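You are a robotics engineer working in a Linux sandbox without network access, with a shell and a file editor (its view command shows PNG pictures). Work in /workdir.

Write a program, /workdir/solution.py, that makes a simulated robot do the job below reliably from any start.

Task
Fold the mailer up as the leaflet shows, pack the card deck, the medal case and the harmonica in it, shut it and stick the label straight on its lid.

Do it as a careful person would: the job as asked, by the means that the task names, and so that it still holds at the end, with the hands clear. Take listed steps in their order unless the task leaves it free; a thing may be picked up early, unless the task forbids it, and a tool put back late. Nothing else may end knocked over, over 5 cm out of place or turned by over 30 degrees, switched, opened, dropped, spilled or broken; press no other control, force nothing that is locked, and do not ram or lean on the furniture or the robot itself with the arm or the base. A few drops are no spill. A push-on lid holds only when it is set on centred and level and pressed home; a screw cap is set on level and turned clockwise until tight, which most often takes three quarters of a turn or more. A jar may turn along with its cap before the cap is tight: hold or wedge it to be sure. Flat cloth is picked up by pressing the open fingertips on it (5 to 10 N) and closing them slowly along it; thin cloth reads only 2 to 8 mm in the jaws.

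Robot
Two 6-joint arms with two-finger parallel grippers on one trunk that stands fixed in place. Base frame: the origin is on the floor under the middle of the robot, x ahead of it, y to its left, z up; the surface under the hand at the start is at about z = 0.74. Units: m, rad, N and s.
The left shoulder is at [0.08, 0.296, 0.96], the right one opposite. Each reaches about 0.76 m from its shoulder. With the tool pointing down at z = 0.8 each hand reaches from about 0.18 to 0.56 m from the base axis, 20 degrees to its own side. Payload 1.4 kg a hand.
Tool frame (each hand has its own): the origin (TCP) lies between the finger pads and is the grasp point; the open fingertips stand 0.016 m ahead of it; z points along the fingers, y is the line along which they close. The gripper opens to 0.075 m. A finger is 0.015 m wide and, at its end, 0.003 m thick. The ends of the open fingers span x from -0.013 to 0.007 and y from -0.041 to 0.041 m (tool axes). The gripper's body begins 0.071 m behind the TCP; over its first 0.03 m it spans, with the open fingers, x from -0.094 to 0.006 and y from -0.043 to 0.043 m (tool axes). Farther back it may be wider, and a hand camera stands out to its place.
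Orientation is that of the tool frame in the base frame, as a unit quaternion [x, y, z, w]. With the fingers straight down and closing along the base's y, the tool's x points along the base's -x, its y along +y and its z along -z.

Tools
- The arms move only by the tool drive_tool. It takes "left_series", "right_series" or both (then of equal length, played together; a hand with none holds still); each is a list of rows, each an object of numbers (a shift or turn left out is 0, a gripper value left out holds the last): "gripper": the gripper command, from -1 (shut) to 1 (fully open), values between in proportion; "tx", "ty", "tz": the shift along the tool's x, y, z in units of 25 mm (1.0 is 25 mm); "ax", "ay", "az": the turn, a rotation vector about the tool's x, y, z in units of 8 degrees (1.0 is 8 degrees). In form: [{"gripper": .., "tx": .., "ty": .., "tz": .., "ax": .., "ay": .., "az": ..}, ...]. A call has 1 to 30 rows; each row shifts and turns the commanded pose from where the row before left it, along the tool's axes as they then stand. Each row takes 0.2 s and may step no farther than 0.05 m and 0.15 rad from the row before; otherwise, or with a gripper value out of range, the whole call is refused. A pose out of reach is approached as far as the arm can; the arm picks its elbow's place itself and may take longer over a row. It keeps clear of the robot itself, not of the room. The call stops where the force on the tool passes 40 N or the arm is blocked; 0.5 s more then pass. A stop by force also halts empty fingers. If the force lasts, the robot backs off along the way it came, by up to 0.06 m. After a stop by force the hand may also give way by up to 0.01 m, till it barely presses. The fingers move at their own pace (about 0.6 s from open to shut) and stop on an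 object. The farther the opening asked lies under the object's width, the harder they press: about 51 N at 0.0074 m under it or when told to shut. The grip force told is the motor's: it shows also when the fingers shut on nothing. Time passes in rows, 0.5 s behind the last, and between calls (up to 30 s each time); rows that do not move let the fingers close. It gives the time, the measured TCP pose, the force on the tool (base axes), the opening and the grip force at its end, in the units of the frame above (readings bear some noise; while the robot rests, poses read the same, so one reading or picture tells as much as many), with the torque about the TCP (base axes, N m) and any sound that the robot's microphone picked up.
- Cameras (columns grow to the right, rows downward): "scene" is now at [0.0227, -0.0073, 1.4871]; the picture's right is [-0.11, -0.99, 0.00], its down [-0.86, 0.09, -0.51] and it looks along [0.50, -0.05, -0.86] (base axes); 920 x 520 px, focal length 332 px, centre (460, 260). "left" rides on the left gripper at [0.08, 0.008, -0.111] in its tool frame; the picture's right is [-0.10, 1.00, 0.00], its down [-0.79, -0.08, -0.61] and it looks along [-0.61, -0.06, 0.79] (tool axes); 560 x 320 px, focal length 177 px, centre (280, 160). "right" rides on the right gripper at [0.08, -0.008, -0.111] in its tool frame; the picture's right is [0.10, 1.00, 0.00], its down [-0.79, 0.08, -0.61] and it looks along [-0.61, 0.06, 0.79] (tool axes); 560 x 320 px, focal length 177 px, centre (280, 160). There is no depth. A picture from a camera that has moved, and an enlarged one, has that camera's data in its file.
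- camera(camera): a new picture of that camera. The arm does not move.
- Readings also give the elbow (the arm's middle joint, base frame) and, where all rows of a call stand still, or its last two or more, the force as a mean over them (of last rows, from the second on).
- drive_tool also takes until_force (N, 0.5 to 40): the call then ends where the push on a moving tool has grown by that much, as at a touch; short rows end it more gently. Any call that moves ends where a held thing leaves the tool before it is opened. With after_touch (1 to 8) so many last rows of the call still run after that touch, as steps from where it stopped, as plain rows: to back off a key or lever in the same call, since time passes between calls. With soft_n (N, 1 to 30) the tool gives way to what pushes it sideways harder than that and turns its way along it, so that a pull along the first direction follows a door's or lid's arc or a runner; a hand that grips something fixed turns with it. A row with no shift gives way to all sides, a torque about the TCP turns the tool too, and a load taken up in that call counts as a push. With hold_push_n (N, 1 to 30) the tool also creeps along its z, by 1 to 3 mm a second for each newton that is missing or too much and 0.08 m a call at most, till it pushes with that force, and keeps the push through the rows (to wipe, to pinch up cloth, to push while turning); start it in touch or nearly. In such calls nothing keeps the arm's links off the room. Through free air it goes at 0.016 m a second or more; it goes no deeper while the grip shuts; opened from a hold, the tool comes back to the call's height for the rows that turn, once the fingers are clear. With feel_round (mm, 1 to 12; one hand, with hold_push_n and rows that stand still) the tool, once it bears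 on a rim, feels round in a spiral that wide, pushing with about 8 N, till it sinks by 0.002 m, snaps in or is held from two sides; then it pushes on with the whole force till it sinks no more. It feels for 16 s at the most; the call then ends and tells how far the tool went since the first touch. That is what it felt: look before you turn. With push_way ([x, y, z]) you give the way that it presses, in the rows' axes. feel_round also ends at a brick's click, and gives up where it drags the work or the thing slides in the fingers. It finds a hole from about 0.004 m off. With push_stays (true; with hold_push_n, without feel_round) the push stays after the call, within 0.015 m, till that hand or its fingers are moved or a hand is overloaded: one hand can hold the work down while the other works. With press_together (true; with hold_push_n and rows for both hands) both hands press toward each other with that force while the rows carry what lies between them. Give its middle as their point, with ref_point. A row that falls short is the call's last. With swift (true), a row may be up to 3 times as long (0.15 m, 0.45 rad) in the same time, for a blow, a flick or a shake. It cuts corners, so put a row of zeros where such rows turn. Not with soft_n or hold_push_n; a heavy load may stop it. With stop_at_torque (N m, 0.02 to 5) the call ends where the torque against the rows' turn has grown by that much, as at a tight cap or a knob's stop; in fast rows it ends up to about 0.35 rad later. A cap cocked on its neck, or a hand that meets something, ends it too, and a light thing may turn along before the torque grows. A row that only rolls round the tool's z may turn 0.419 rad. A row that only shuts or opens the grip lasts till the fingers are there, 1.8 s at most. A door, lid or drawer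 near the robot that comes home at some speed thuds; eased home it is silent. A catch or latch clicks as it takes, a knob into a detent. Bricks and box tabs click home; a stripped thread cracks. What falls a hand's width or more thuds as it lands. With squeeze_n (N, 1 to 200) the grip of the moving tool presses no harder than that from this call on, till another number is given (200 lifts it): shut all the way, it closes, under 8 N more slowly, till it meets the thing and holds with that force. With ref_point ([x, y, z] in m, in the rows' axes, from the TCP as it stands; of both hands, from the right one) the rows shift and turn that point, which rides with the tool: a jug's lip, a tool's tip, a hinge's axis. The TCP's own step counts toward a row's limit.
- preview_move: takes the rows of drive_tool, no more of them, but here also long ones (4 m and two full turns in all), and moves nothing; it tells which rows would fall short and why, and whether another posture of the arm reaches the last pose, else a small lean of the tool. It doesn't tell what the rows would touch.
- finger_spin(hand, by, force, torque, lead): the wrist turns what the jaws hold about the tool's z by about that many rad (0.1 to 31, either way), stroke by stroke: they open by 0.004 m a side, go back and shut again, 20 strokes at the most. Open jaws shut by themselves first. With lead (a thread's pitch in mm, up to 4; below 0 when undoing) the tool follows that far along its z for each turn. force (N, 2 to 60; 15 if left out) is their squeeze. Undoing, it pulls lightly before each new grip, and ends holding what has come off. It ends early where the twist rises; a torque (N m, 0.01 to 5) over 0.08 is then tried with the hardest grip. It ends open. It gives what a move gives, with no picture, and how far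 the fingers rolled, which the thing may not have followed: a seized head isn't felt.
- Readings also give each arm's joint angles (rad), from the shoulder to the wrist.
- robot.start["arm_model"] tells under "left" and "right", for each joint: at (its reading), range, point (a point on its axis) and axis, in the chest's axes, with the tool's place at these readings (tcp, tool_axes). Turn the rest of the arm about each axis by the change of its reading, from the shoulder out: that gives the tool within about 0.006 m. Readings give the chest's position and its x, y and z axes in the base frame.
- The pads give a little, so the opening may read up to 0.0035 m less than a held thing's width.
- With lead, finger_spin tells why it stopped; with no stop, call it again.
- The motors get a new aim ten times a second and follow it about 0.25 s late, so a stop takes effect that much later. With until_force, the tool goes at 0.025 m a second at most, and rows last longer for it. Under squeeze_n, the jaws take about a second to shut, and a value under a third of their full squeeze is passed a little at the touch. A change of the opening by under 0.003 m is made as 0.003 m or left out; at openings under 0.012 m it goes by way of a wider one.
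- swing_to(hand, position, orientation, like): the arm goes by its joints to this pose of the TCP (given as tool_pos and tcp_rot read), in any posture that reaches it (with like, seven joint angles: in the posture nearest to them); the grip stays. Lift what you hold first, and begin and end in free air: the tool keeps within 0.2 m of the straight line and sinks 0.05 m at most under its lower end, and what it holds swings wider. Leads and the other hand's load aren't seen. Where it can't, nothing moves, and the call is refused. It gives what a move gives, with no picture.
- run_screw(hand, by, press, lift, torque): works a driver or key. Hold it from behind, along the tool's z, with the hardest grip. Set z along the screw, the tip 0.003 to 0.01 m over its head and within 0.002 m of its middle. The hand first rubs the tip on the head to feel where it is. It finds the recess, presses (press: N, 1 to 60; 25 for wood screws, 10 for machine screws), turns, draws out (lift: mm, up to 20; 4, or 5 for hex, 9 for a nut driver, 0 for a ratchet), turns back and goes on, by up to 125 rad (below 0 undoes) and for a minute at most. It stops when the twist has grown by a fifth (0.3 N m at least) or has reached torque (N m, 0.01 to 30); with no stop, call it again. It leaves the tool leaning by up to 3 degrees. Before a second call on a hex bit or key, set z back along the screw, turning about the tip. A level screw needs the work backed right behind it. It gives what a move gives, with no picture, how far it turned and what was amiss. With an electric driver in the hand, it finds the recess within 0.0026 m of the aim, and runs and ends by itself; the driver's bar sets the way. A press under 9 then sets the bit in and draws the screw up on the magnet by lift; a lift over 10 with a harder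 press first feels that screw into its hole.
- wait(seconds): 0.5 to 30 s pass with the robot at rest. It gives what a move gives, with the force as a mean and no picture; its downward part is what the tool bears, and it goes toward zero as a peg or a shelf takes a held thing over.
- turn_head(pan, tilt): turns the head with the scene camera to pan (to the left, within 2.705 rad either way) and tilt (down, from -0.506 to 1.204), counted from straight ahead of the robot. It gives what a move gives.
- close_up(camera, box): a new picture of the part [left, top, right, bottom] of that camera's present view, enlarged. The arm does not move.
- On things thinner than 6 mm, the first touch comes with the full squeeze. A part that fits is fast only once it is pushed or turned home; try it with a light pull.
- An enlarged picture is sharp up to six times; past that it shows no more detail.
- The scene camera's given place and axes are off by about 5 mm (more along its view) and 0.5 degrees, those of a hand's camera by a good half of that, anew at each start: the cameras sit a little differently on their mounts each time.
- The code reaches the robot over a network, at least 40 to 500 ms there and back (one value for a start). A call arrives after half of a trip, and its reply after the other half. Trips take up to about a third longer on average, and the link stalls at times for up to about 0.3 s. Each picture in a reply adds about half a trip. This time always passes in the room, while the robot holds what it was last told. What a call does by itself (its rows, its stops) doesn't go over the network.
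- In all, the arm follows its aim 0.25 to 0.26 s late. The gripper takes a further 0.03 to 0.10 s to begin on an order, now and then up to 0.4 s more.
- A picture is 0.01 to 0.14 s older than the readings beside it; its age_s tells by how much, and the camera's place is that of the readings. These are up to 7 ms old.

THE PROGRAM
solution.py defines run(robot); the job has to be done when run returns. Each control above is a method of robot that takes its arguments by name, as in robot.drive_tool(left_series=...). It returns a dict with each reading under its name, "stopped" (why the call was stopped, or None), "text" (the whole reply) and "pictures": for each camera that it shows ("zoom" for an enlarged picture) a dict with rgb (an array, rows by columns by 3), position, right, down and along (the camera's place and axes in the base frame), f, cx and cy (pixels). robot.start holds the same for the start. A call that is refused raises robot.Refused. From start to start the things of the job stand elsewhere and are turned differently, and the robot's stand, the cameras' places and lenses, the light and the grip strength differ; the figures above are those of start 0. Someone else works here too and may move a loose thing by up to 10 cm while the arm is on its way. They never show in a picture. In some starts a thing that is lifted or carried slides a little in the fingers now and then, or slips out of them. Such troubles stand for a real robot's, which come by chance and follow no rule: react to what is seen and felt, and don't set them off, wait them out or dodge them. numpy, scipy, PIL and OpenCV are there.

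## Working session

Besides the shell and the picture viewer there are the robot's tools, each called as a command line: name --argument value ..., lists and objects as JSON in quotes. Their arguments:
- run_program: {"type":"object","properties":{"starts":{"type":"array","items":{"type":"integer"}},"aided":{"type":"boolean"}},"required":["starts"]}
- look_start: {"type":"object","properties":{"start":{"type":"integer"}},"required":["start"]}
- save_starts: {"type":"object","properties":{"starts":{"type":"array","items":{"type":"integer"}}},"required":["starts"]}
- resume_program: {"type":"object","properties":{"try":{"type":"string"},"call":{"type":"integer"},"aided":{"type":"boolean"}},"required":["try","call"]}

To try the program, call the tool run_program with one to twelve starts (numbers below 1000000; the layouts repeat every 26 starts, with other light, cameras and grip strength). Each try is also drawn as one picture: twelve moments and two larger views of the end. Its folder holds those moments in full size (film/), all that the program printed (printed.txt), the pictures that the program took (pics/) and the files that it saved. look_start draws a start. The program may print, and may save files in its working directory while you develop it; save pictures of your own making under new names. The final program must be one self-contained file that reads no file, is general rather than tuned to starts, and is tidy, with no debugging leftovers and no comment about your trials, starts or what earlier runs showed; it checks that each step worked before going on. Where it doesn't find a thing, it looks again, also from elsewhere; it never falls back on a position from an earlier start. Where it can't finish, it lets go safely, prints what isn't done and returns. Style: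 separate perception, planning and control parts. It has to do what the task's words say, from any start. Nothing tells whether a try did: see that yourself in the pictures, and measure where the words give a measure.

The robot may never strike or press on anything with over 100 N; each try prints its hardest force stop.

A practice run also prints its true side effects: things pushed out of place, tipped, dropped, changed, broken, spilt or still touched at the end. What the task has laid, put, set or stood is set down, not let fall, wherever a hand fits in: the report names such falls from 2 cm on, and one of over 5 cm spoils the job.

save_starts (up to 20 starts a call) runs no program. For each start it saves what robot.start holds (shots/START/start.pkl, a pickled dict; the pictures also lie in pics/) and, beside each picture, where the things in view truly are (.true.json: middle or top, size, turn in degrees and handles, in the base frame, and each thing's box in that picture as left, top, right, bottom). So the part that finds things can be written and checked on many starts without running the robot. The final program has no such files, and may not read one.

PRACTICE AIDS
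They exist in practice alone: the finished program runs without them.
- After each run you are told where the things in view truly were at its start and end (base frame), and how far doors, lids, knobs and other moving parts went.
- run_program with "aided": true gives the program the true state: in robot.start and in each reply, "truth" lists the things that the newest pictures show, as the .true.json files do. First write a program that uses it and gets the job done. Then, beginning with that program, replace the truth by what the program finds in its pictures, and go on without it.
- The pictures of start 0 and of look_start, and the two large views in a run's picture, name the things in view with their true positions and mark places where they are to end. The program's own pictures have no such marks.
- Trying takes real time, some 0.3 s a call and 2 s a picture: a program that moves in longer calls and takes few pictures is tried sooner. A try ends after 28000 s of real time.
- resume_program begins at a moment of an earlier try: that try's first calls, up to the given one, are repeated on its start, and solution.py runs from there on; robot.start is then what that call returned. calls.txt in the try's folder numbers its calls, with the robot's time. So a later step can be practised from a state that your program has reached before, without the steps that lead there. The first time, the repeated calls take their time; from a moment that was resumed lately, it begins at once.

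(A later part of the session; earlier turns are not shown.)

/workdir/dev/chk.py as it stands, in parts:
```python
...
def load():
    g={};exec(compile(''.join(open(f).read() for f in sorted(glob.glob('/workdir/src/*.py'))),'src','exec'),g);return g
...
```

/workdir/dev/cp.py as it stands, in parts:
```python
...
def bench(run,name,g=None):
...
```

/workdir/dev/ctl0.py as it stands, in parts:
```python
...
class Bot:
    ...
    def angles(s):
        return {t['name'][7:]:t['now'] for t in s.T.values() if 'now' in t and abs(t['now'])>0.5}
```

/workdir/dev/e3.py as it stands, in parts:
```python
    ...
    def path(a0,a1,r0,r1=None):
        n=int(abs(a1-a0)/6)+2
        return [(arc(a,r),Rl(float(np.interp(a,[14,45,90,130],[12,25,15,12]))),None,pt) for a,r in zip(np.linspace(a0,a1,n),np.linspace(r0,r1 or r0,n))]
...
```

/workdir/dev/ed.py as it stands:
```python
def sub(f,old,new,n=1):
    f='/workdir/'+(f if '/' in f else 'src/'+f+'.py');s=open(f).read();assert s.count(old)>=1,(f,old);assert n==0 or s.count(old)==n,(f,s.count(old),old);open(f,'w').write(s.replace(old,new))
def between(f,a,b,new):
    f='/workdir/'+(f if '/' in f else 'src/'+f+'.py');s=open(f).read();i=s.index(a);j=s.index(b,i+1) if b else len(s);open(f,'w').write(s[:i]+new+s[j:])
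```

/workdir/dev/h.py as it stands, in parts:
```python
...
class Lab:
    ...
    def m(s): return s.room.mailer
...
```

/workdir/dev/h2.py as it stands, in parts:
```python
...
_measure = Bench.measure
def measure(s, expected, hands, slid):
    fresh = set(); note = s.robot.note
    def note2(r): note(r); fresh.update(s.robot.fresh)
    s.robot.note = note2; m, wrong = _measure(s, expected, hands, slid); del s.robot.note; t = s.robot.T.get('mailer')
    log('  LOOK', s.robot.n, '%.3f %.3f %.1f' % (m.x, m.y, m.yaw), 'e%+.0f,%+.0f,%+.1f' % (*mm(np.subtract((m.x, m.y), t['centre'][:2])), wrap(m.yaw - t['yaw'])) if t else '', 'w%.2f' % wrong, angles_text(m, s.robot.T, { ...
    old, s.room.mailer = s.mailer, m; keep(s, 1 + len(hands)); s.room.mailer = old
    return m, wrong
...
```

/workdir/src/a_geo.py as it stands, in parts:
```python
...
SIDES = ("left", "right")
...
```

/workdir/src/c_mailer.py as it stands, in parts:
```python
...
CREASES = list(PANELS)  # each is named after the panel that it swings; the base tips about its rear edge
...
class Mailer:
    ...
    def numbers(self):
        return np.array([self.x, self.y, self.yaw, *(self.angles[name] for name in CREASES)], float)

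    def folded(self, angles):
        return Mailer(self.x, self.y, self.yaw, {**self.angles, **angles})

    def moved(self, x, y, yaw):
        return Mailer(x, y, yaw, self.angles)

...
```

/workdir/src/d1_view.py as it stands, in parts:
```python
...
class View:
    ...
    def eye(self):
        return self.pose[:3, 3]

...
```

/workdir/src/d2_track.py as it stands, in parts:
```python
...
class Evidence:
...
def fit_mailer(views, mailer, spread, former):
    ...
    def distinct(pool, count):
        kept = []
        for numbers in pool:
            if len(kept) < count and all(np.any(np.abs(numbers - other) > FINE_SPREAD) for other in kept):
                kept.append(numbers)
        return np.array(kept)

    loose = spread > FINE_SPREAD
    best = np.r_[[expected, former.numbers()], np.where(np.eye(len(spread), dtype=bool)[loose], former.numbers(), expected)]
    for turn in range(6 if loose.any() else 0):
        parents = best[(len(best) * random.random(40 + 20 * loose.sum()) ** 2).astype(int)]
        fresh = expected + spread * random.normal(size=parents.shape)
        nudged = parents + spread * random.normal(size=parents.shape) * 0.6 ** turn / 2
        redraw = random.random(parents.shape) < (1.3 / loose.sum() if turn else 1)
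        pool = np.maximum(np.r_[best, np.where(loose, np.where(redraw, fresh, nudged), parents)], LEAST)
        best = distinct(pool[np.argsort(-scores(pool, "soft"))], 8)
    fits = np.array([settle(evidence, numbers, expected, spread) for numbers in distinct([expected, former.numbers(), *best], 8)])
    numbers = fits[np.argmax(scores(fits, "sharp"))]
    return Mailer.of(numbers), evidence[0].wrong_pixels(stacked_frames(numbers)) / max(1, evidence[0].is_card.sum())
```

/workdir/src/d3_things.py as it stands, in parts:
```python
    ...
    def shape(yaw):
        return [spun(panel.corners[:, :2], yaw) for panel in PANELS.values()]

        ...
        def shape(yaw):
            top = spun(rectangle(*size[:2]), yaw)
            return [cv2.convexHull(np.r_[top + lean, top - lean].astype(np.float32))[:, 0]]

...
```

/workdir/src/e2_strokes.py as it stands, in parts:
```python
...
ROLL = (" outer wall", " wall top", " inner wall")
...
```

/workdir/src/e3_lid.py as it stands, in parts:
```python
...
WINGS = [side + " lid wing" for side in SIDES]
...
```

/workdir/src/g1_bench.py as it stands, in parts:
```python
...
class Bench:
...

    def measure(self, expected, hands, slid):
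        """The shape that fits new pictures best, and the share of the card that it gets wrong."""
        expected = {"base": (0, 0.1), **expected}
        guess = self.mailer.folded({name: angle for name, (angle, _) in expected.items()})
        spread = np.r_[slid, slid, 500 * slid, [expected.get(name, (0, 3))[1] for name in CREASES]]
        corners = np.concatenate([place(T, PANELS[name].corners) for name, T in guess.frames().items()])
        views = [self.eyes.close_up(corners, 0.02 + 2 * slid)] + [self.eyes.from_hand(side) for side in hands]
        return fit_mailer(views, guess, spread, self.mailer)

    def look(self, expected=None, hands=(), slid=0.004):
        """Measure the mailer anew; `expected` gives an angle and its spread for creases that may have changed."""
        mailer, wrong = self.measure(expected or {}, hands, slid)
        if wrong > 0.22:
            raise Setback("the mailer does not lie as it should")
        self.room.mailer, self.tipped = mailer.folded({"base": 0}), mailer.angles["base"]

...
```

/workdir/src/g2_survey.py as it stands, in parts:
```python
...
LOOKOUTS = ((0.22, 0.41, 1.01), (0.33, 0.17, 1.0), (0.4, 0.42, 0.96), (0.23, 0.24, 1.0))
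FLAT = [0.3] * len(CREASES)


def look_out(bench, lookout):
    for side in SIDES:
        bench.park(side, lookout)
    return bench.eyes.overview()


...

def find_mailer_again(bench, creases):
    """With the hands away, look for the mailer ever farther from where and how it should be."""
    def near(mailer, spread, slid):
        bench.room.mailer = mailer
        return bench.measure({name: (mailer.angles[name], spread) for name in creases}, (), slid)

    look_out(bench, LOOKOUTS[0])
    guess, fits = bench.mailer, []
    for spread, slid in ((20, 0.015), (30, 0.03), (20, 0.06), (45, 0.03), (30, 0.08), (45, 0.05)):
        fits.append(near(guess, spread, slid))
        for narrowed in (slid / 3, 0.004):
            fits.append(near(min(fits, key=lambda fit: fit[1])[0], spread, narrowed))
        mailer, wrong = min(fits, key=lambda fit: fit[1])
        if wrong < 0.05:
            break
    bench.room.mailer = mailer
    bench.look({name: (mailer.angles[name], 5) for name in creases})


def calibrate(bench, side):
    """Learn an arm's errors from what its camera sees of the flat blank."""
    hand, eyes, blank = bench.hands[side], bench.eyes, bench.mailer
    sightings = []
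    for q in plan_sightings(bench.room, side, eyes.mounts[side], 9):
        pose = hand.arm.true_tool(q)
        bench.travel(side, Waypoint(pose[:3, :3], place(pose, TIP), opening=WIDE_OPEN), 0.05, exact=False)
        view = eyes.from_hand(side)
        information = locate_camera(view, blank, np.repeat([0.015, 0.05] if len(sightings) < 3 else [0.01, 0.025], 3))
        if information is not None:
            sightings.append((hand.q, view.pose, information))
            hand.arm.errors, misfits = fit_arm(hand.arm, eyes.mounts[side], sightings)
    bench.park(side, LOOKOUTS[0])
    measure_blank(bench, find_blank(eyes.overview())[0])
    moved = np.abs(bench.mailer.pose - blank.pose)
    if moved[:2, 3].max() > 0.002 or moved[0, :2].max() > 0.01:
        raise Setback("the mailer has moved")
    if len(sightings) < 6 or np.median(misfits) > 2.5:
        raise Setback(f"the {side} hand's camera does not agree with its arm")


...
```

View /workdir/dev/t.png

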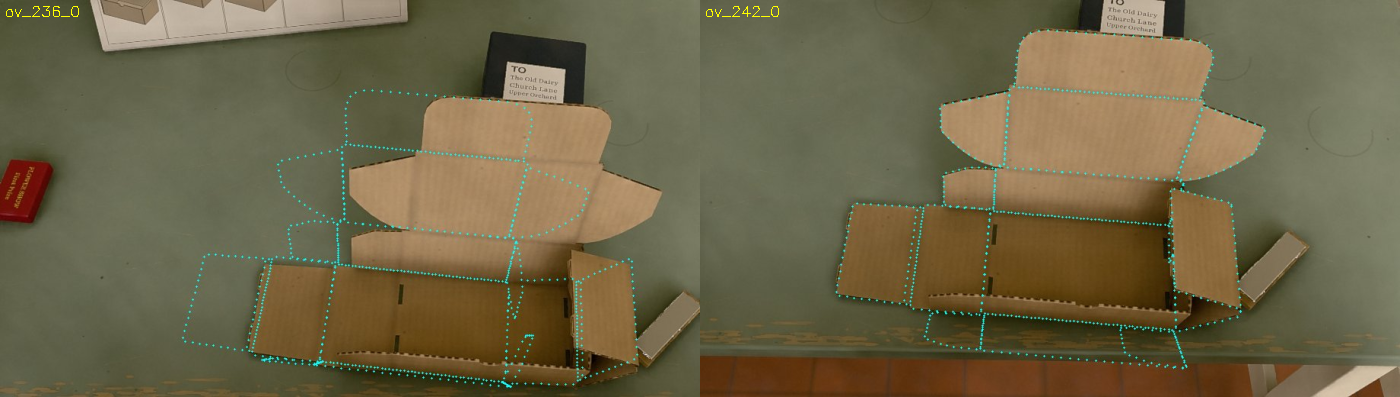

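```bash
cd /workdir; cat src/g5_lid.py src/g6_label.py; cat exp/dbg.py exp/t2.py; grep -n "class Mailer" -A62 src/c_mailer.py
```

```text
# ======================================================================
# The job: packing and shutting the box
# ======================================================================

def place_box(bench):
    """Bring the open box to where it is packed and shut."""
    for _ in range(3):
        if is_near(bench.mailer, bench.stations["lid"], 0.012, 3):
            return
        bench.let_go(slide_box(bench, box_grips(SIDES), bench.stations["lid"])[0])
        bench.look(slid=0.008)
    raise Setback("the box cannot be moved into place")


def pack(bench):
    place_box(bench)
    room = bench.room
    for name in [name for name in ITEMS if name not in bench.packed]:
        if not lies_in(bench.mailer, room.blocks[name]):
            below = sum(ITEMS[other][2] for other in bench.packed)
            way = (*packing_places(bench.mailer, room.blocks[name], below), 0.1 - below, ["base"])
            if plan_transfer(room, name, *way)[3] < 0.002:
                move_item(bench, name, *parking_places(room, name, ground_under(bench.mailer)))
            move_item(bench, name, *way)
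        bench.packed.append(name)
        del room.blocks[name]
        bench.stand_back()
        bench.look({"lid": (bench.mailer.angles["lid"], 6)}, slid=0.008)


def bend_wings(bench):
    """Each hand holds a wing, and they bend them in by turns."""
    paths = {side: wing_crank(bench.mailer, side) for side in SIDES}
    bench.pinch(0.024, **{side: path[0] for side, path in paths.items()})
    bench.control.follow(0.012, **{side: path[:1] for side, path in paths.items()})
    for side, path in paths.items():
        bench.control.move(side, *path, *path[-1:4:-1], pace=0.012)
    bench.room.mailer = bench.mailer.folded(dict.fromkeys(WINGS, 52))
    bench.let_go(*SIDES, opening=0.024)
    bench.look({**dict.fromkeys(WINGS, (52, 12)), "lid": (bench.mailer.angles["lid"], 6)}, SIDES)


def bend_tuck(bench):
    mailer, path = bench.mailer, tuck_crank(bench.mailer)
    bench.pinch(left=wall_pinch(mailer, "left"))
    bench.control.move("left", wall_pinch(mailer, "left", 10))
    bench.pinch(0.024, right=path[0])
    bench.control.move("right", *path, pace=0.012)
    bench.control.wait(10)
    bench.room.mailer = mailer.folded({"tuck flap": 62, "lid": -5})
    bench.control.move("right", tuck_crank(bench.mailer)[0], pace=0.012)
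    bench.let_go("right", opening=0.024)
    bench.let_go("left")
    bench.look({"tuck flap": (65, 12), "lid": (-8, 8)}, ["right"])


def lower_lid(bench):
    """Take the lid down till its wings are caught between the side walls."""
    control, paths = bench.control, {side: lid_carry(bench.mailer, side) for side in SIDES}
    for side, path in paths.items():
        bench.travel(side, path[0].drawn_back(0.035))
    control.follow(**{side: path[:9] for side, path in paths.items()})
    if max(np.linalg.norm(hand.miss()) for hand in bench.hands.values()) > 0.013:
        control.follow(**{side: [path[5].slack(), path[0], path[0].drawn_back(0.035)] for side, path in paths.items()})
        raise Setback("the lid does not come down")
    control.follow(**{side: path[9:] for side, path in paths.items()})
    control.wait(12)
    control.follow(**{side: [path[-2].slack(), *(path[-4].slack(out * bench.mailer.way(SIGN[side], 0, 0.5)) for out in (0, 0.012, 0.05))]
                      for side, path in paths.items()})
    bench.look({**dict.fromkeys(WINGS, (85, 14)), "tuck flap": (66, 8), "lid": (35, 12)}, SIDES, 0.006)


def hold_corner(bench):
    """Press the box down by a corner; gives the way by which the hand is to leave."""
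    hold = corner_hold(bench.mailer)
    away = hold.slack(0.02 * EZ - 0.04 * bench.mailer.way(1, 0, 0))
    bench.travel("left", away)
    bench.control.move("left", hold.slack(0.008 * EZ), hold.slack(), hold)
    return hold.slack(), away


def press_lid(bench, pressing):
    """Press the lid down; tells whether it both feels and looks shut."""
    bench.control.move("right", *pressing, pace=0.006)
    bench.control.wait(3)
    down = bench.hands["right"].miss()[2] > -0.002
    bench.release("right")
    bench.stand_back()
    bench.look({"lid": (80, 15), "tuck flap": (80, 20)}, slid=0.008)
    return down and bench.mailer.angles["lid"] > 85 and bench.mailer.angles["tuck flap"] > 78


def tuck_in(bench):
    leading, pressing = tucking(bench.mailer)
    leaving = hold_corner(bench)
    bench.travel("right", leading[0].but(0.015 * EZ))
    bench.control.move("right", *leading, *pressing[:2], pace=0.006)
    bench.control.move("left", *leaving)
    return press_lid(bench, pressing[2:])


def press_lid_again(bench):
    pressing = tucking(bench.mailer)[1]
    bench.travel("right", pressing[0].slack(0.015 * EZ))
    return press_lid(bench, pressing)


def raise_lid(bench):
    path, front = lid_raising(bench.mailer), bench.mailer.way(0, -1, 0)
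    leaving = hold_corner(bench)
    go_under(bench, "right", path, front)
    back_off(bench, "right", path, front, 0.5)
    bench.control.move("left", *leaving)
    bench.stand_back()
    bench.look({"lid": (38, 12), "tuck flap": (58, 12), **dict.fromkeys(WINGS, (85, 10))}, slid=0.008)


def shut_lid(bench):
    """Do whatever the lid, its wings and its tuck need next, till the lid is home."""
    presses = 0
    for _ in range(12):
        lid, tuck = bench.mailer.angles["lid"], bench.mailer.angles["tuck flap"]
        wings = min(bench.mailer.angles[wing] for wing in WINGS)
        if lid < 20 and not is_near(bench.mailer, bench.stations["lid"], 0.025, 7):
            place_box(bench)
        elif lid > 55 and lid + tuck > 155 and presses < 2:
            presses += 1
            if press_lid_again(bench):
                return
        elif lid > 50:
            presses = 0
            raise_lid(bench)
        elif wings < 35:
            bend_wings(bench)
        elif tuck < 40:
            bend_tuck(bench)
        elif wings < 75 or lid < 20:
            lower_lid(bench)
        elif tuck_in(bench):
            return
    raise Setback("the lid does not shut")


# ======================================================================
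# The job: the label
# ======================================================================

def shift_shut_box(bench, goal):
    """Slide the shut box between a fingertip of each hand."""
    stages, paths = stages_to(bench.mailer, goal), {}
    for side, sign in SIGN.items():
        touches = [Touch(box.point(sign * 0.1, 0, 0.04), box.way(-sign, 0, 0), 5 * box.way(-sign, 0, 0), box) for box in stages]
        paths[side], _ = plan_pokes(bench.room, side, touches, 3)
        if paths[side] is None:
            raise Setback("the box cannot be shifted")
    for side, path in paths.items():
        bench.travel(side, path[0].slack(-0.004 * path[0].force + 0.01 * EZ))
    bench.control.follow(**{side: [path[0].slack(-0.001 * path[0].force), *path, path[-1].slack(),
                                   path[-1].slack(-0.004 * path[-1].force + 0.02 * EZ)] for side, path in paths.items()})
    bench.room.mailer = stages[-1]
    bench.stand_back()
    bench.look(slid=0.008)


def label_on_lid(bench):
    """The label's frame in that of its place on the lid, or None if it is not seen there."""
    goal = bench.mailer.pose @ LABEL_ON_LID
    view = bench.eyes.close_up(goal[:3, 3], 0.1)
    label, score = find_label(view, goal, (0.04, 0.04), np.arange(-30, 31, 3), view.card | view.table)
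    return inverse(goal) @ label if score > 0.6 else None


def make_ready_for_label(bench):
    """Shift the shut box till the label can be both taken and laid on it; gives the grip and the two bends."""
    for stations in (LABEL_STATIONS, LABEL_STATIONS, ()):
        *way, box = plan_label(bench.room, bench.label, [bench.mailer] + [bench.mailer.moved(*pose) for pose in stations])
        if box is bench.mailer:
            return way
        shift_shut_box(bench, box)


def plan_laying(bench, way):
    """The right hand's strokes that lay the label and leave it, and the left hand's press that pins it meanwhile."""
    grip, _, bend = way
    laying, leaving = label_laying(bench.mailer, grip, bend)
    pin, _ = plan_pokes(bench.room, "left", label_dabs(bench.mailer, [(-0.01, 0.028)], 6), 2,
                        postures_on(bench.hands["right"], laying[-1:] + leaving, 4))
    if pin is None:
        raise Setback("the label cannot be pinned")
    return laying, leaving, pin[1]


def take_label(bench):
    grip, bend, _ = way = make_ready_for_label(bench)
    plan_laying(bench, way)
    for attempt in range(4):
        label = bench.label
        bench.travel("right", label_taking(label, grip, bend)[0][0].but(0.015 * EZ), 0.012)
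        if not sight_thing(bench, "label", bench.eyes.from_hand("right"), label[:3, 3], (0.03, 0.03)) and attempt < 2:
            find_things(bench, ["label"])
        elif np.abs(bench.label - label)[:2, 3].max() < 0.012:
            bench.label_way, (closing, peeling) = way, label_taking(bench.label, grip, bend)
            bench.control.move("right", *closing, pace=0.006)
            bench.control.move("right", *peeling)
            return
    raise Setback("the label cannot be taken")


def label_in_hand(bench):
    """Whether the fingers have gone for the label before, and it is no longer on its feeder."""
    if bench.label_way:
        bench.control.grip("right", 200)
        try:
            find_things(bench, ["label"])
        except Setback:
            return True
    return False


def stick_label(bench):
    """The label clings to the fingers, so the left hand pins it to the lid before they let go."""
    if label_on_lid(bench) is not None:
        return
    if not label_in_hand(bench):
        take_label(bench)
    with suppress(Setback):
        bench.look(slid=0.008)
    laying, leaving, pin = plan_laying(bench, bench.label_way)
    bench.travel("right", laying[0].but(0.02 * EZ))
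    bench.control.move("right", *laying, pace=0.005)
    bench.press("left", pin)
    bench.control.move("right", *leaving, pace=0.005)
    bench.release("left")
    bench.stand_back()
    bench.look(slid=0.008)
    if label_on_lid(bench) is None:
        raise Setback("the label is not on the lid")


def press_label(bench):
    """Press the whole label down, from its far end to its near one."""
    label = label_on_lid(bench)
    if label is None:
        raise Setback("the label is not on the lid")
    grid = [(x * (-1) ** k, y, 0) for k, y in enumerate(np.linspace(0.036, -0.036, 5)) for x in (-0.024, 0, 0.024)]
    path, _ = plan_pokes(bench.room, "right", label_dabs(bench.mailer, place(label, grid)[:, :2]), 2)
    if path is None:
        raise Setback("the label is out of reach")
    bench.travel("right", path[0].but(0.015 * EZ))
    bench.control.move("right", *[w for k, w in enumerate(path) for _ in range(1 + (k % 3 == 1))], pace=0.012)
    bench.release("right")
    bench.stand_back()


def check_label(bench):
    bench.look(slid=0.008)
    label = label_on_lid(bench)
    if label is None or abs(yaw_of(label)) > 5 or np.linalg.norm(label[:2, 3]) > 0.015:
        raise Setback("the label is not straight in its place")
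_tr = Bench.travel
def tr(s, side, w, margin=.02, skip=(), exact=True):
    try: _tr(s, side, w, margin, skip, exact)
    except Setback:
        h = s.hands[side]; q, slack = h.arm.reach(w.pose); op = max(h.opening, w.opening or 0)
        log('   NOWAY slack %.2f' % slack, np.round(h.aim, 2), np.round(q, 2), op)
        for x in (h.aim, q): log('     ', {k: (mm(a), mm(b)) for k, (a, b) in s.room.gaps(side, x, op).items() if min(a, b) < .03})
        raise
Bench.travel = tr
_fwo = fold_wall_over
def fold_wall_over(b, wall, *a): checkpoint(b, '5_' + wall[:4]); _fwo(b, wall, *a)
_rs = roll_side
def roll_side(b, side): checkpoint(b, '%d_roll' % (6 + (side == 'left'))); _rs(b, side)
def run(robot): VERBOSE[0] = 1; go(robot)
96:class Mailer:
97-    """Where the mailer lies and how far each crease is folded (degrees); the numbers may be stacks."""
98-
99-    def __init__(self, x, y, yaw, angles=None):
100-        self.x, self.y, self.yaw = x, y, yaw
101-        self.angles = dict(angles or dict.fromkeys(CREASES, 0.0))
102-        self.pose = level(x, y, yaw, TABLE_Z + CARD / 2)
103-
104-    @staticmethod
105-    def of(numbers):
106-        x, y, yaw, *angles = np.moveaxis(numbers, -1, 0)
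107-        return Mailer(x, y, yaw, zip(CREASES, angles))
108-
109-    def numbers(self):
110-        return np.array([self.x, self.y, self.yaw, *(self.angles[name] for name in CREASES)], float)
111-
112-    def folded(self, angles):
113-        return Mailer(self.x, self.y, self.yaw, {**self.angles, **angles})
114-
115-    def moved(self, x, y, yaw):
116-        return Mailer(x, y, yaw, self.angles)
117-
118-    def on_front_wall(self, angle):
119-        """The mailer rocked up by an angle about the crease of its front wall, which stays on the table."""
120-        rocked = self.folded({"front wall": angle})
121-        rocked.pose = rocked.pose @ inverse(rocked.frames()["front wall"]) @ rocked.pose
122-        return rocked
123-
124-    def frames(self):
125-        """For each panel, the transform from the flat blank's axes to the room."""
126-        frames = {}
127-        for name in CREASES:
128-            panel = PANELS[name]
129-            fold = turned(panel.axis, self.angles[name])
130-            frames[name] = frames.get(panel.parent, self.pose) @ frame(fold, panel.hinge - fold @ panel.hinge)
131-        return frames
132-
133-    def lying(self):
134-        """The panels that lie flat on the table."""
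135-        return [name for name, T in self.frames().items() if T[2, 2] > 0.998 and T[2, 3] < TABLE_Z + 0.02]
136-
137-    def point(self, x, y, z):
138-        return place(self.pose, [x, y, z])
139-
140-    def way(self, x, y, z):
141-        return self.pose[:3, :3] @ unit([x, y, z])
142-
143-    def distance(self, points, skip=()):
144-        """Distance of points from the card."""
145-        nearest = np.full(points.shape[:-1], np.inf)
146-        for name, T in self.frames().items():
147-            if name not in skip:
148-                local = (points - T[:3, 3]) @ T[:3, :3]
149-                across = np.abs(local[..., 2]) - CARD / 2
150-                along = PANELS[name].outside(local)
151-                gap = np.hypot(np.maximum(across, 0), np.maximum(along, 0)) + np.minimum(np.maximum(across, along), 0)
152-                nearest = np.minimum(nearest, gap)
153-        return nearest
154-
155-
156-class Block:
157-    """An upright box: an item, the feeder, the leaflet's stand, the robot's platform."""
158-
```

```bash
cd /workdir; cat dev/cp.py dev/tdk.py dev/ed.py; cat src/d5_eyes.py; ls runs/092_start61/pics | sed -n 70,90p; ls runs/092_start61/*.pkl; grep -n "fit_mailer" src/*.py dev/h2.py
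```

```text
# load a checkpoint's bench offline:  g,b=bench('082_start0','5_back')
import sys;sys.path.insert(0,'/workdir/dev')
from chk import *
import pickle
def bench(run,name,g=None):
    g=g or load()
    def thaw(o,memo):
        if isinstance(o,dict): return {k:thaw(v,memo) for k,v in o.items()}
        if isinstance(o,list): return [thaw(v,memo) for v in o]
        if isinstance(o,tuple) and len(o) and isinstance(o[0],str) and o[0][0]=='@':
            if o[0]=='@robot': return None
            if o[0]=='@obj':
                x=memo[o[1]]=object.__new__(g[o[2]]);vars(x).update(thaw(o[3],memo))
            return memo[o[1]]
        return o
    return g,thaw(pickle.load(open(f'/workdir/runs/{run}/cp_{name}.pkl','rb'))['bench'],{})
import sys;sys.path.insert(0,'/workdir/dev')
from chk import *
import json,cv2
from PIL import Image
g=load();globals().update({k:v for k,v in g.items() if not k.startswith('__')})
def pic(f):
    j=json.load(open(f[:-4]+'.json')); return f,j
def vw(f,tint=None):
    j=json.load(open(f[:-4]+'.json')); 
    p={'rgb':np.array(Image.open(f).convert('RGB'))}
    for k in ('position','right','down','along','f','cx','cy'):
        p[k]=j[k] if k in j else None
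    return View(p,tint=tint),p['rgb']
if __name__=='__main__':
    print(open('runs/086_start76/pics/353_left.json').read()[:600])
def sub(f,old,new,n=1):
    f='/workdir/'+(f if '/' in f else 'src/'+f+'.py');s=open(f).read();assert s.count(old)>=1,(f,old);assert n==0 or s.count(old)==n,(f,s.count(old),old);open(f,'w').write(s.replace(old,new))
def between(f,a,b,new):
    f='/workdir/'+(f if '/' in f else 'src/'+f+'.py');s=open(f).read();i=s.index(a);j=s.index(b,i+1) if b else len(s);open(f,'w').write(s[:i]+new+s[j:])


# ======================================================================
# Perception: the cameras
# ======================================================================

class Eyes:
    """Takes pictures, and keeps what is known about the cameras."""

    def __init__(self, robot, hands):
        self.robot, self.hands = robot, hands
        first = {name: View(picture) for name, picture in robot.start["pictures"].items()}
        self.tints = {name: view.tint for name, view in first.items()}
        self.mounts = {side: inverse(hands[side].read_pose) @ first[side].stated for side in SIDES}
        self.scene = first["scene"]
        self.scene_correction = np.eye(4)

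    def overview(self):
        picture = self.robot.camera(camera="scene")["pictures"]["scene"]
        self.scene = View(picture, self.scene_correction, self.tints["scene"])
        return self.scene

    def close_up(self, points, border):
        """An enlarged view from the head that holds the points and a border (m) around them."""
        size, pixels = self.scene.size, self.scene.pixels(np.reshape(points, (-1, 3)))
        extent = np.ptp(pixels, axis=0) + 2 * border * self.scene.scale(np.reshape(points, (-1, 3)).mean(0))
        extent = size * np.clip(np.max(extent / size), 1 / 7, 1)
        corner = np.clip((pixels.min(0) + pixels.max(0) - extent) / 2, 0, size - extent)
        reply = self.robot.close_up(camera="scene", box=np.r_[corner, corner + extent].astype(int).tolist())
        return View(reply["pictures"]["zoom"], self.scene_correction, self.tints["scene"])

    def from_hand(self, side):
        hand = self.hands[side]
        correction = camera_correction(hand.arm, hand.q, self.mounts[side], hand.arm.errors)
        picture = self.robot.camera(camera=side)["pictures"][side]
        return View(picture, correction, self.tints[side])
098_right.png
111_scene.json
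111_scene.png
112_zoom.json
112_zoom.png
127_scene.json
127_scene.png
128_zoom.json
128_zoom.png
142_scene.json
142_scene.png
143_zoom.json
143_zoom.png
157_scene.json
157_scene.png
158_zoom.json
158_zoom.png
171_zoom.json
171_zoom.png
172_left.json
172_left.png
runs/092_start61/cp_3.pkl
runs/092_start61/cp_4.pkl
runs/092_start61/cp_5.pkl
runs/092_start61/cp_5_back.pkl
runs/092_start61/cp_5_fron.pkl
runs/092_start61/cp_6.pkl
runs/092_start61/cp_6_roll.pkl
runs/092_start61/cp_7.pkl
runs/092_start61/cp_7_roll.pkl
src/d2_track.py:116:def fit_mailer(views, mailer, spread, former):
src/g1_bench.py:53:        return fit_mailer(views, guess, spread, self.mailer)
src/g2_survey.py:19:    bench.room.mailer, wrong = fit_mailer([view], rough, np.r_[0.01, 0.01, 2.4, FLAT], rough)
```

```bash
cd /workdir; cp -r src old/src18; python3 - <<'E'
import sys; sys.path.insert(0,'dev')
from ed import *
sub('d2_track','''def fit_mailer(views, mailer, spread, former):
    """The shape that best explains the views, and the share of the card that it gets wrong in the first.

    It is sought near an expected shape, and near the former one in case a crease has not moved."""''',
'''def fit_mailer(views, mailer, spread, former, likely=()):
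    """The shape that best explains the views, and the share of the card that it gets wrong in the first.

    It is sought near an expected shape, near other likely ones, and near the former one in case a crease has not moved."""''')
sub('d2_track','''    best = np.r_[[expected, former.numbers()], np.where(np.eye(len(spread), dtype=bool)[loose], former.numbers(), expected)]''',
'''    seeds = [expected, former.numbers(), *(shape.numbers() for shape in likely)]
    best = np.r_[seeds, np.where(np.eye(len(spread), dtype=bool)[loose], former.numbers(), expected)]''')
sub('d2_track','''distinct([expected, former.numbers(), *best], 8)])''','''distinct([*seeds, *best], 8 + len(likely))])''')
sub('g1_bench','''    def measure(self, expected, hands, slid):''','''    def measure(self, expected, hands, slid, likely=()):''')
sub('g1_bench','''fit_mailer(views, guess, spread, self.mailer)''','''fit_mailer(views, guess, spread, self.mailer, likely)''')
between('g2_survey','def find_mailer_again','def calibrate','''def find_mailer_again(bench, creases):
    """With the hands away, look for the mailer ever farther from where and how it should be."""
    def near(spot, spread, slid):
        bench.room.mailer = believed.moved(spot.x, spot.y, spot.yaw)
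        likely = [bench.mailer.folded(angles) for angles in RESTING_ANGLES if set(angles) <= set(creases)]
        return bench.measure({name: (believed.angles[name], spread) for name in creases}, SIDES * (slid < 0.005), slid, likely)

    look_out(bench, LOOKOUTS[0])
    believed, fits = bench.mailer, []
    for spread, slid in ((20, 0.015), (30, 0.03), (20, 0.06), (45, 0.03), (30, 0.08), (45, 0.05)):
        rough = near(believed, spread, slid)[0]
        fits.append(near(near(rough, spread, slid / 3)[0], spread, 0.004))
        mailer, wrong = min(fits, key=lambda fit: fit[1])
        if wrong < 0.05:
            break
    bench.room.mailer = mailer
    bench.look({name: (mailer.angles[name], 5) for name in creases})


''')
sub('dev/h2.py','def measure(s, expected, hands, slid):','def measure(s, expected, hands, slid, *a):')
sub('dev/h2.py','_measure(s, expected, hands, slid);','_measure(s, expected, hands, slid, *a);')
E
sed -n 1,95p src/c_mailer.py; ls runs/092_start61/pics | grep -E "^3[23]"; ls runs/092_start73/pics | grep -E "^2[34]"; cat dev/chk.py
```

```text
# ======================================================================
# Model of the mailer and of the room
# ======================================================================

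CARD = 0.003
SIGN = {"left": -1, "right": 1}
OTHER = {"left": "right", "right": "left"}


class Panel:
    """A convex piece of the blank, in the flat blank's axes: x right, y toward the lid, z up."""

    def __init__(self, corners, parent=None, hinge=(0, 0), outward=(1, 0)):
        corners = np.array(corners, float)
        if cv2.contourArea(corners.astype(np.float32), oriented=True) < 0:
            corners = corners[::-1]
        self.corners = np.c_[corners, np.zeros(len(corners))]
        self.normals = unit(np.cross(np.roll(self.corners, -1, 0) - self.corners, EZ))
        self.parent = parent
        self.hinge = np.array([*hinge, 0.0])
        self.outward = np.array([*outward, 0.0])
        self.axis = np.cross(self.outward, EZ)

    def outside(self, points):
        """How far points lie outside the outline, seen along the panel's normal."""
        return (points @ self.normals.T - dot(self.corners, self.normals)).max(-1)


def blank_panels():
    def both_ways(half):
        return half + [(-x, y) for x, y in half[::-1]]

    panels = {
        "base": Panel(both_ways([(0.0983, -0.059), (0.0983, 0.059)]), None, (0, 0.059), (0, -1)),
        "front wall": Panel(both_ways([(0.095, -0.1315), (0.095, -0.059)]), "base", (0, -0.059), (0, -1)),
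        "back wall": Panel(both_ways([(0.095, 0.059), (0.095, 0.132)]), "base", (0, 0.059), (0, 1)),
        "lid": Panel(both_ways([(0.0868, 0.132), (0.0868, 0.2469)]), "back wall", (0, 0.132), (0, 1)),
        "tuck flap": Panel(both_ways([(0.0822, 0.2469), (0.0822, 0.2935), (0.0763, 0.3076), (0.0622, 0.3135)]),
                           "lid", (0, 0.2469), (0, 1))}
    ear = [(0.095, 0.0625), (0.146, 0.0625), (0.149, 0.0655), (0.149, 0.115), (0.123, 0.128), (0.095, 0.130)]
    wing = [(0.0868, 0.1335), (0.105, 0.137), (0.120, 0.146), (0.136, 0.163), (0.150, 0.183), (0.150, 0.2175),
            (0.0868, 0.240)]

    def strip(near, far, near_half, far_half):
        return [(near, -near_half), (far, -far_half), (far, far_half), (near, near_half)]

    for side, s in SIGN.items():
        for name, corners, parent, hinge in (
                ("front ear", [(x, -y) for x, y in ear], "front wall", 0.095),
                ("back ear", ear, "back wall", 0.095),
                ("lid wing", wing, "lid", 0.0868),
                ("outer wall", strip(0.0983, 0.1713, 0.0605, 0.0605), "base", 0.0983),
                ("wall top", strip(0.1713, 0.1782, 0.0565, 0.0565), side + " outer wall", 0.1713),
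                ("inner wall", strip(0.1782, 0.2487, 0.0565, 0.054), side + " wall top", 0.1782)):
            panels[f"{side} {name}"] = Panel([(s * x, y) for x, y in corners], parent, (s * hinge, 0), (s, 0))
    return panels


PANELS = blank_panels()
CREASES = list(PANELS)  # each is named after the panel that it swings; the base tips about its rear edge


def off_blank(points):
    """How far points lie outside the flat blank."""
    return np.min([panel.outside(points) for panel in PANELS.values()], axis=0)


class Rim:
    """Points along the rims of all panels, with their panel's number and the ways along and out of the rim."""

    def __init__(self, step):
        rows = []
        for number, panel in enumerate(PANELS.values()):
            for a, b, out in zip(panel.corners, np.roll(panel.corners, -1, 0), panel.normals):
                count = max(1, round(np.linalg.norm(b - a) / step))
                rows += [(number, a + (b - a) * (k + 0.5) / count, unit(b - a), out) for k in range(count)]
        self.panel, self.points, self.along, self.out = (np.array(column) for column in zip(*rows))
        x, y = np.abs(self.points[:, 0]), self.points[:, 1]
        self.plain = ~((x < 0.014) & (y < -0.13) | (x > 0.248) & (np.abs(np.abs(y) - 0.0315) < 0.014))
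        self.cut = off_blank(self.points + 0.0007 * self.out) > 0
        self.open = self.plain & (off_blank(self.points + 0.009 * self.out) > 0.007)


RIM = Rim(0.008)
OUTLINE = RIM.points[RIM.cut]


def spots_on(names, step, inset=0.0):
    """A grid of points on some panels of the flat blank."""
    grid = np.stack(np.meshgrid(np.arange(-0.27, 0.27, step), np.arange(-0.12, 0.32, step), 0.0), -1).reshape(-1, 3)
    return grid[np.min([PANELS[name].outside(grid) for name in names], axis=0) < -inset]


321_zoom.json
321_zoom.png
327_zoom.json
327_zoom.png
335_zoom.json
335_zoom.png
336_left.json
336_left.png
236_zoom.json
236_zoom.png
237_right.json
237_right.png
244_zoom.json
244_zoom.png
245_right.json
245_right.png
# offline check of strokes: chk(g,b,side,path,shapes)
import sys;sys.path.insert(0,'/workdir/dev')
import glob,numpy as np,u
from mock import mock_bench
np.set_printoptions(suppress=True,linewidth=200,precision=2)
def load():
    g={};exec(compile(''.join(open(f).read() for f in sorted(glob.glob('/workdir/src/*.py'))),'src','exec'),g);return g
def chk(b,side,path,shapes=None,tag=''):
    h=b.hands[side];q,s=h.arm.reach(np.array([w.pose for w in path]));_,push=h.motor_aims(path);s2=h.arm.solve(h.arm.tool(q+push))[1]
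    out=[]
    for k,w in enumerate(path):
        G=b.room.gaps(side,q[k],w.opening or 0,mailer=shapes[k*len(shapes)//len(path)] if shapes else None,skip=['arm','card deck','medal case','harmonica'])
        n=min(G,key=lambda n:G[n][1]);out.append((G[n][1],n,k))
    print(tag,side,'slack %.2f@%d cmd %.2f'%(s.min(),s.argmin(),s2.min()),'give %.2f'%abs(push).max(),'body %.0f %s@%d'%(min(out)[0]*1e3,*min(out)[1:]),'n',len(path))
```

```bash
cd /workdir; ls runs/092_start61/pics | grep png | tr '\n' ' '; echo; ls runs/092_start73/pics | grep png | tr '\n' ' '; echo; sed -n 330,342p runs/092_start61/calls.txt; cat runs/092_start61/pics/335_zoom.json | head -c 900
```

```text
000_left.png 000_right.png 000_scene.png 005_scene.png 006_zoom.png 008_left.png 011_left.png 013_left.png 016_left.png 018_left.png 021_left.png 023_left.png 026_left.png 028_left.png 031_scene.png 032_zoom.png 035_right.png 037_right.png 039_right.png 043_right.png 045_right.png 048_right.png 050_right.png 052_right.png 055_right.png 059_scene.png 060_zoom.png 061_scene.png 062_zoom.png 063_zoom.png 064_zoom.png 065_zoom.png 070_left.png 083_left.png 098_right.png 111_scene.png 112_zoom.png 127_scene.png 128_zoom.png 142_scene.png 143_zoom.png 157_scene.png 158_zoom.png 171_zoom.png 172_left.png 188_zoom.png 189_right.png 200_zoom.png 201_left.png 216_zoom.png 217_right.png 231_zoom.png 232_left.png 238_zoom.png 247_zoom.png 254_zoom.png 261_zoom.png 262_right.png 268_zoom.png 269_right.png 279_zoom.png 280_right.png 288_zoom.png 289_right.png 298_zoom.png 299_right.png 311_zoom.png 312_right.png 321_zoom.png 327_zoom.png 335_zoom.png 336_left.png 343_zoom.png 344_left.png 351_zoom.png 352_left.png 361_zoom.png 362_left.png 380_scene.png 381_zoom.png 382_zoom.png 383_zoom.png 384_zoom.png 387_zoom.png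 393_zoom.png 401_zoom.png 402_left.png 409_zoom.png 410_left.png 418_zoom.png 419_left.png 426_zoom.png 427_left.png 435_zoom.png 436_left.png 443_zoom.png 444_left.png 453_scene.png 454_zoom.png 455_zoom.png 456_zoom.png 457_zoom.png 460_zoom.png 466_zoom.png 473_zoom.png 474_left.png 482_zoom.png 483_left.png 490_zoom.png 491_left.png 499_zoom.png 500_left.png 507_zoom.png 508_left.png 515_zoom.png 516_left.png 526_scene.png 527_zoom.png 528_zoom.png 529_zoom.png 530_zoom.png 533_zoom.png 539_zoom.png 546_zoom.png 547_left.png 555_zoom.png 556_left.png 563_zoom.png 564_left.png 571_zoom.png 572_left.png 580_zoom.png 581_left.png 588_zoom.png 589_left.png 598_scene.png 599_zoom.png 600_zoom.png 601_zoom.png 602_zoom.png 605_zoom.png 611_zoom.png 618_zoom.png 619_left.png 626_zoom.png 627_left.png 635_zoom.png 636_left.png 643_zoom.png 644_left.png 651_zoom.png 652_left.png 660_zoom.png 661_left.png 
000_left.png 000_right.png 000_scene.png 005_scene.png 006_zoom.png 009_left.png 011_left.png 014_left.png 017_left.png 019_left.png 022_left.png 026_left.png 029_left.png 031_left.png 034_scene.png 035_zoom.png 038_right.png 040_right.png 043_right.png 045_right.png 048_right.png 050_right.png 052_right.png 055_right.png 057_right.png 060_scene.png 061_zoom.png 062_scene.png 063_zoom.png 064_zoom.png 065_zoom.png 066_zoom.png 067_scene.png 068_zoom.png 085_scene.png 086_zoom.png 102_scene.png 103_zoom.png 117_zoom.png 118_left.png 135_zoom.png 136_right.png 146_zoom.png 147_left.png 163_zoom.png 164_right.png 178_zoom.png 179_left.png 183_zoom.png 194_zoom.png 201_zoom.png 209_zoom.png 210_right.png 217_zoom.png 218_right.png 228_zoom.png 229_right.png 236_zoom.png 237_right.png 244_zoom.png 245_right.png 255_zoom.png 256_right.png 274_scene.png 275_zoom.png 276_zoom.png 277_zoom.png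 278_zoom.png 279_zoom.png 280_zoom.png 281_zoom.png 293_scene.png 294_zoom.png 295_zoom.png 296_zoom.png 297_zoom.png 308_scene.png 309_zoom.png 310_zoom.png 311_zoom.png 312_zoom.png 315_zoom.png 321_zoom.png 339_scene.png 340_zoom.png 341_zoom.png 342_zoom.png 343_zoom.png 346_zoom.png 352_zoom.png 
330 846.4 s drive_tool
331 848.4 s drive_tool
332 850.1 s drive_tool
333 850.2 s camera
334 850.3 s close_up
335 851.6 s close_up
336 852.8 s close_up
337 853.7 s close_up
338 855.9 s drive_tool
339 857.6 s drive_tool
340 857.7 s close_up
341 862.6 s drive_tool
342 863.4 s swing_to
{"position": [0.0219, 0.0001, 1.4862], "right": [0.0017, -1.0, 0.0], "down": [-0.8678, -0.0014, -0.4969], "along": [0.4969, 0.0008, -0.8678], "f": 1259.8, "cx": 526.5, "cy": 358.8, "age_s": 0.022}
```

```bash
cd /workdir; grep -n "^ROLL\|^WINGS\|^WALL_HANDS" src/*.py; python3 - <<'E'
import sys; sys.path.insert(0,'dev')
from ed import *
sub('g2_survey','''FLAT = [0.3] * len(CREASES)
''','''FLAT = [0.3] * len(CREASES)
RESTING_ANGLES = [{side + part: angle for part, angle in zip(ROLL, angles)}
                  for side in SIDES for angles in ((48, 48, 15), (51, 44, 66), (90, 93, 87))]
RESTING_ANGLES += [{"lid": lid, "tuck flap": tuck, **dict.fromkeys(WINGS, wings)}
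                   for lid, tuck, wings in ((0, 0, 52), (-8, 65, 52), (35, 65, 85), (88, 88, 89))]
''')
E
cat > dev/rec1.py <<'E'
import sys;sys.path.insert(0,'/workdir/dev')
from cp import *
import tdk,time,json
from PIL import Image
g=load()
def view(f,b,name='scene'):
    j=json.load(open(f[:-4]+'.json')); j['rgb']=np.array(Image.open(f).convert('RGB'))
    return g['View'](j,b.eyes.scene_correction,b.eyes.tints['scene'])
def test(run,cp,pic,side,ang):
    _,b=bench(run,cp,g); b.room.mailer=b.mailer.folded({side+p:a for p,a in zip(g['ROLL'],ang)})
    v=view(f'/workdir/runs/{run}/pics/{pic}_zoom.png',b)
    b.eyes.close_up=lambda *a: v
    m0=g['Bench'].measure
    def measure(s,e,hands,slid,*a):
        t=time.time(); m,w=m0(s,e,(),slid,*a); print('   ',np.round(m.numbers()[:3],3),'w%.2f'%w,' '.join('%.0f'%m.angles[n] for n in g['side_creases'](side)),'%.1fs'%(time.time()-t)); return m,w
    b.measure=lambda *a: measure(b,*a)
    g['look_out']=lambda *a: None
    print(run); g['find_mailer_again'](b,g['side_creases'](side))
test('092_start61','7','381','left',(49,44,12)) if 0 else None
for run,cp,pic,side,ang in eval(sys.argv[1]): test(run,cp,pic,side,ang)
E
for s in 63 65 66 76 58 59; do ls runs/092_start$s/pics | grep png | grep -A1 scene | tr '\n' ' '; echo; done
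python3 dev/rec1.py "[('092_start61','7_roll','381','left',(49,44,12)),('092_start73','6_roll','278','right',(48,54,9))]"
```

```text
src/e2_strokes.py:12:WALL_HANDS = {"back wall": "left", "front wall": "right"}
src/e2_strokes.py:13:ROLL = (" outer wall", " wall top", " inner wall")
src/e3_lid.py:9:WINGS = [side + " lid wing" for side in SIDES]
000_scene.png 005_scene.png 006_zoom.png -- 032_scene.png 033_zoom.png -- 059_scene.png 060_zoom.png 061_scene.png 062_zoom.png -- 074_scene.png 075_zoom.png -- 108_scene.png 109_zoom.png 124_scene.png 125_zoom.png -- 351_scene.png 352_zoom.png -- 424_scene.png 425_zoom.png -- 497_scene.png 498_zoom.png -- 569_scene.png 570_zoom.png 
000_scene.png 005_scene.png 006_zoom.png -- 031_scene.png 032_zoom.png -- 058_scene.png 059_zoom.png 060_scene.png 061_zoom.png -- 065_scene.png 066_zoom.png 082_scene.png 083_zoom.png 098_scene.png 099_zoom.png 115_scene.png 116_zoom.png 130_scene.png 131_zoom.png -- 373_scene.png 374_zoom.png -- 446_scene.png 447_zoom.png -- 519_scene.png 520_zoom.png -- 591_scene.png 592_zoom.png 
000_scene.png 005_scene.png 006_zoom.png -- 031_scene.png 032_zoom.png -- 058_scene.png 059_zoom.png 060_scene.png 061_zoom.png -- 099_scene.png 100_zoom.png 115_scene.png 116_zoom.png 130_scene.png 131_zoom.png 145_scene.png 146_zoom.png -- 390_scene.png 391_zoom.png -- 463_scene.png 464_zoom.png -- 536_scene.png 537_zoom.png -- 608_scene.png 609_zoom.png 
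000_scene.png 005_scene.png 006_zoom.png -- 035_scene.png 036_zoom.png -- 063_scene.png 064_zoom.png 065_scene.png 066_zoom.png -- 088_scene.png 089_zoom.png 104_scene.png 105_zoom.png 119_scene.png 120_zoom.png 134_scene.png 135_zoom.png -- 386_scene.png 387_zoom.png -- 459_scene.png 460_zoom.png 
000_scene.png 005_scene.png 006_zoom.png -- 032_scene.png 033_zoom.png -- 060_scene.png 061_zoom.png 062_scene.png 063_zoom.png -- 067_scene.png 068_zoom.png 085_scene.png 086_zoom.png 101_scene.png 102_zoom.png 117_scene.png 118_zoom.png -- 363_scene.png 364_zoom.png -- 436_scene.png 437_zoom.png -- 509_scene.png 510_zoom.png 
000_scene.png 005_scene.png 006_zoom.png -- 035_scene.png 036_zoom.png -- 062_scene.png 063_zoom.png 064_scene.png 065_zoom.png -- 088_scene.png 089_zoom.png 112_scene.png 113_zoom.png 135_scene.png 136_zoom.png 150_scene.png 151_zoom.png 165_scene.png 166_zoom.png -- 396_scene.png 397_zoom.png -- 574_scene.png 575_zoom.png -- 581_scene.png 582_zoom.png 
092_start61
    [  0.42  -0.   -90.34] w0.02 90 88 80 94 89 21 1 1.4s
    [  0.42  -0.   -90.34] w0.02 90 88 80 104 88 108 70 1.4s
    [  0.42  -0.   -90.37] w0.02 90 88 80 82 89 20 2 1.2s
    [  0.42  -0.   -90.37] w0.02 90 88 80 82 89 20 2 0.1s
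092_start73
    [  0.37  -0.04 -96.05] w0.48 67 84 174 85 31 35 -13 1.8s
    [  0.37  -0.05 -96.15] w0.44 68 79 153 85 20 45 8 1.6s
    [  0.37  -0.05 -95.95] w0.41 71 78 156 85 10 51 6 1.2s
    [  0.36  -0.11 -94.97] w0.06 46 81 172 87 47 78 34 1.6s
    [  0.36  -0.11 -95.14] w0.04 41 80 182 85 49 64 45 1.6s
    [  0.36  -0.11 -95.16] w0.04 41 80 182 95 49 64 45 1.3s
    [  0.36  -0.11 -95.21] w0.04 41 80 181 95 49 64 45 0.1s
```

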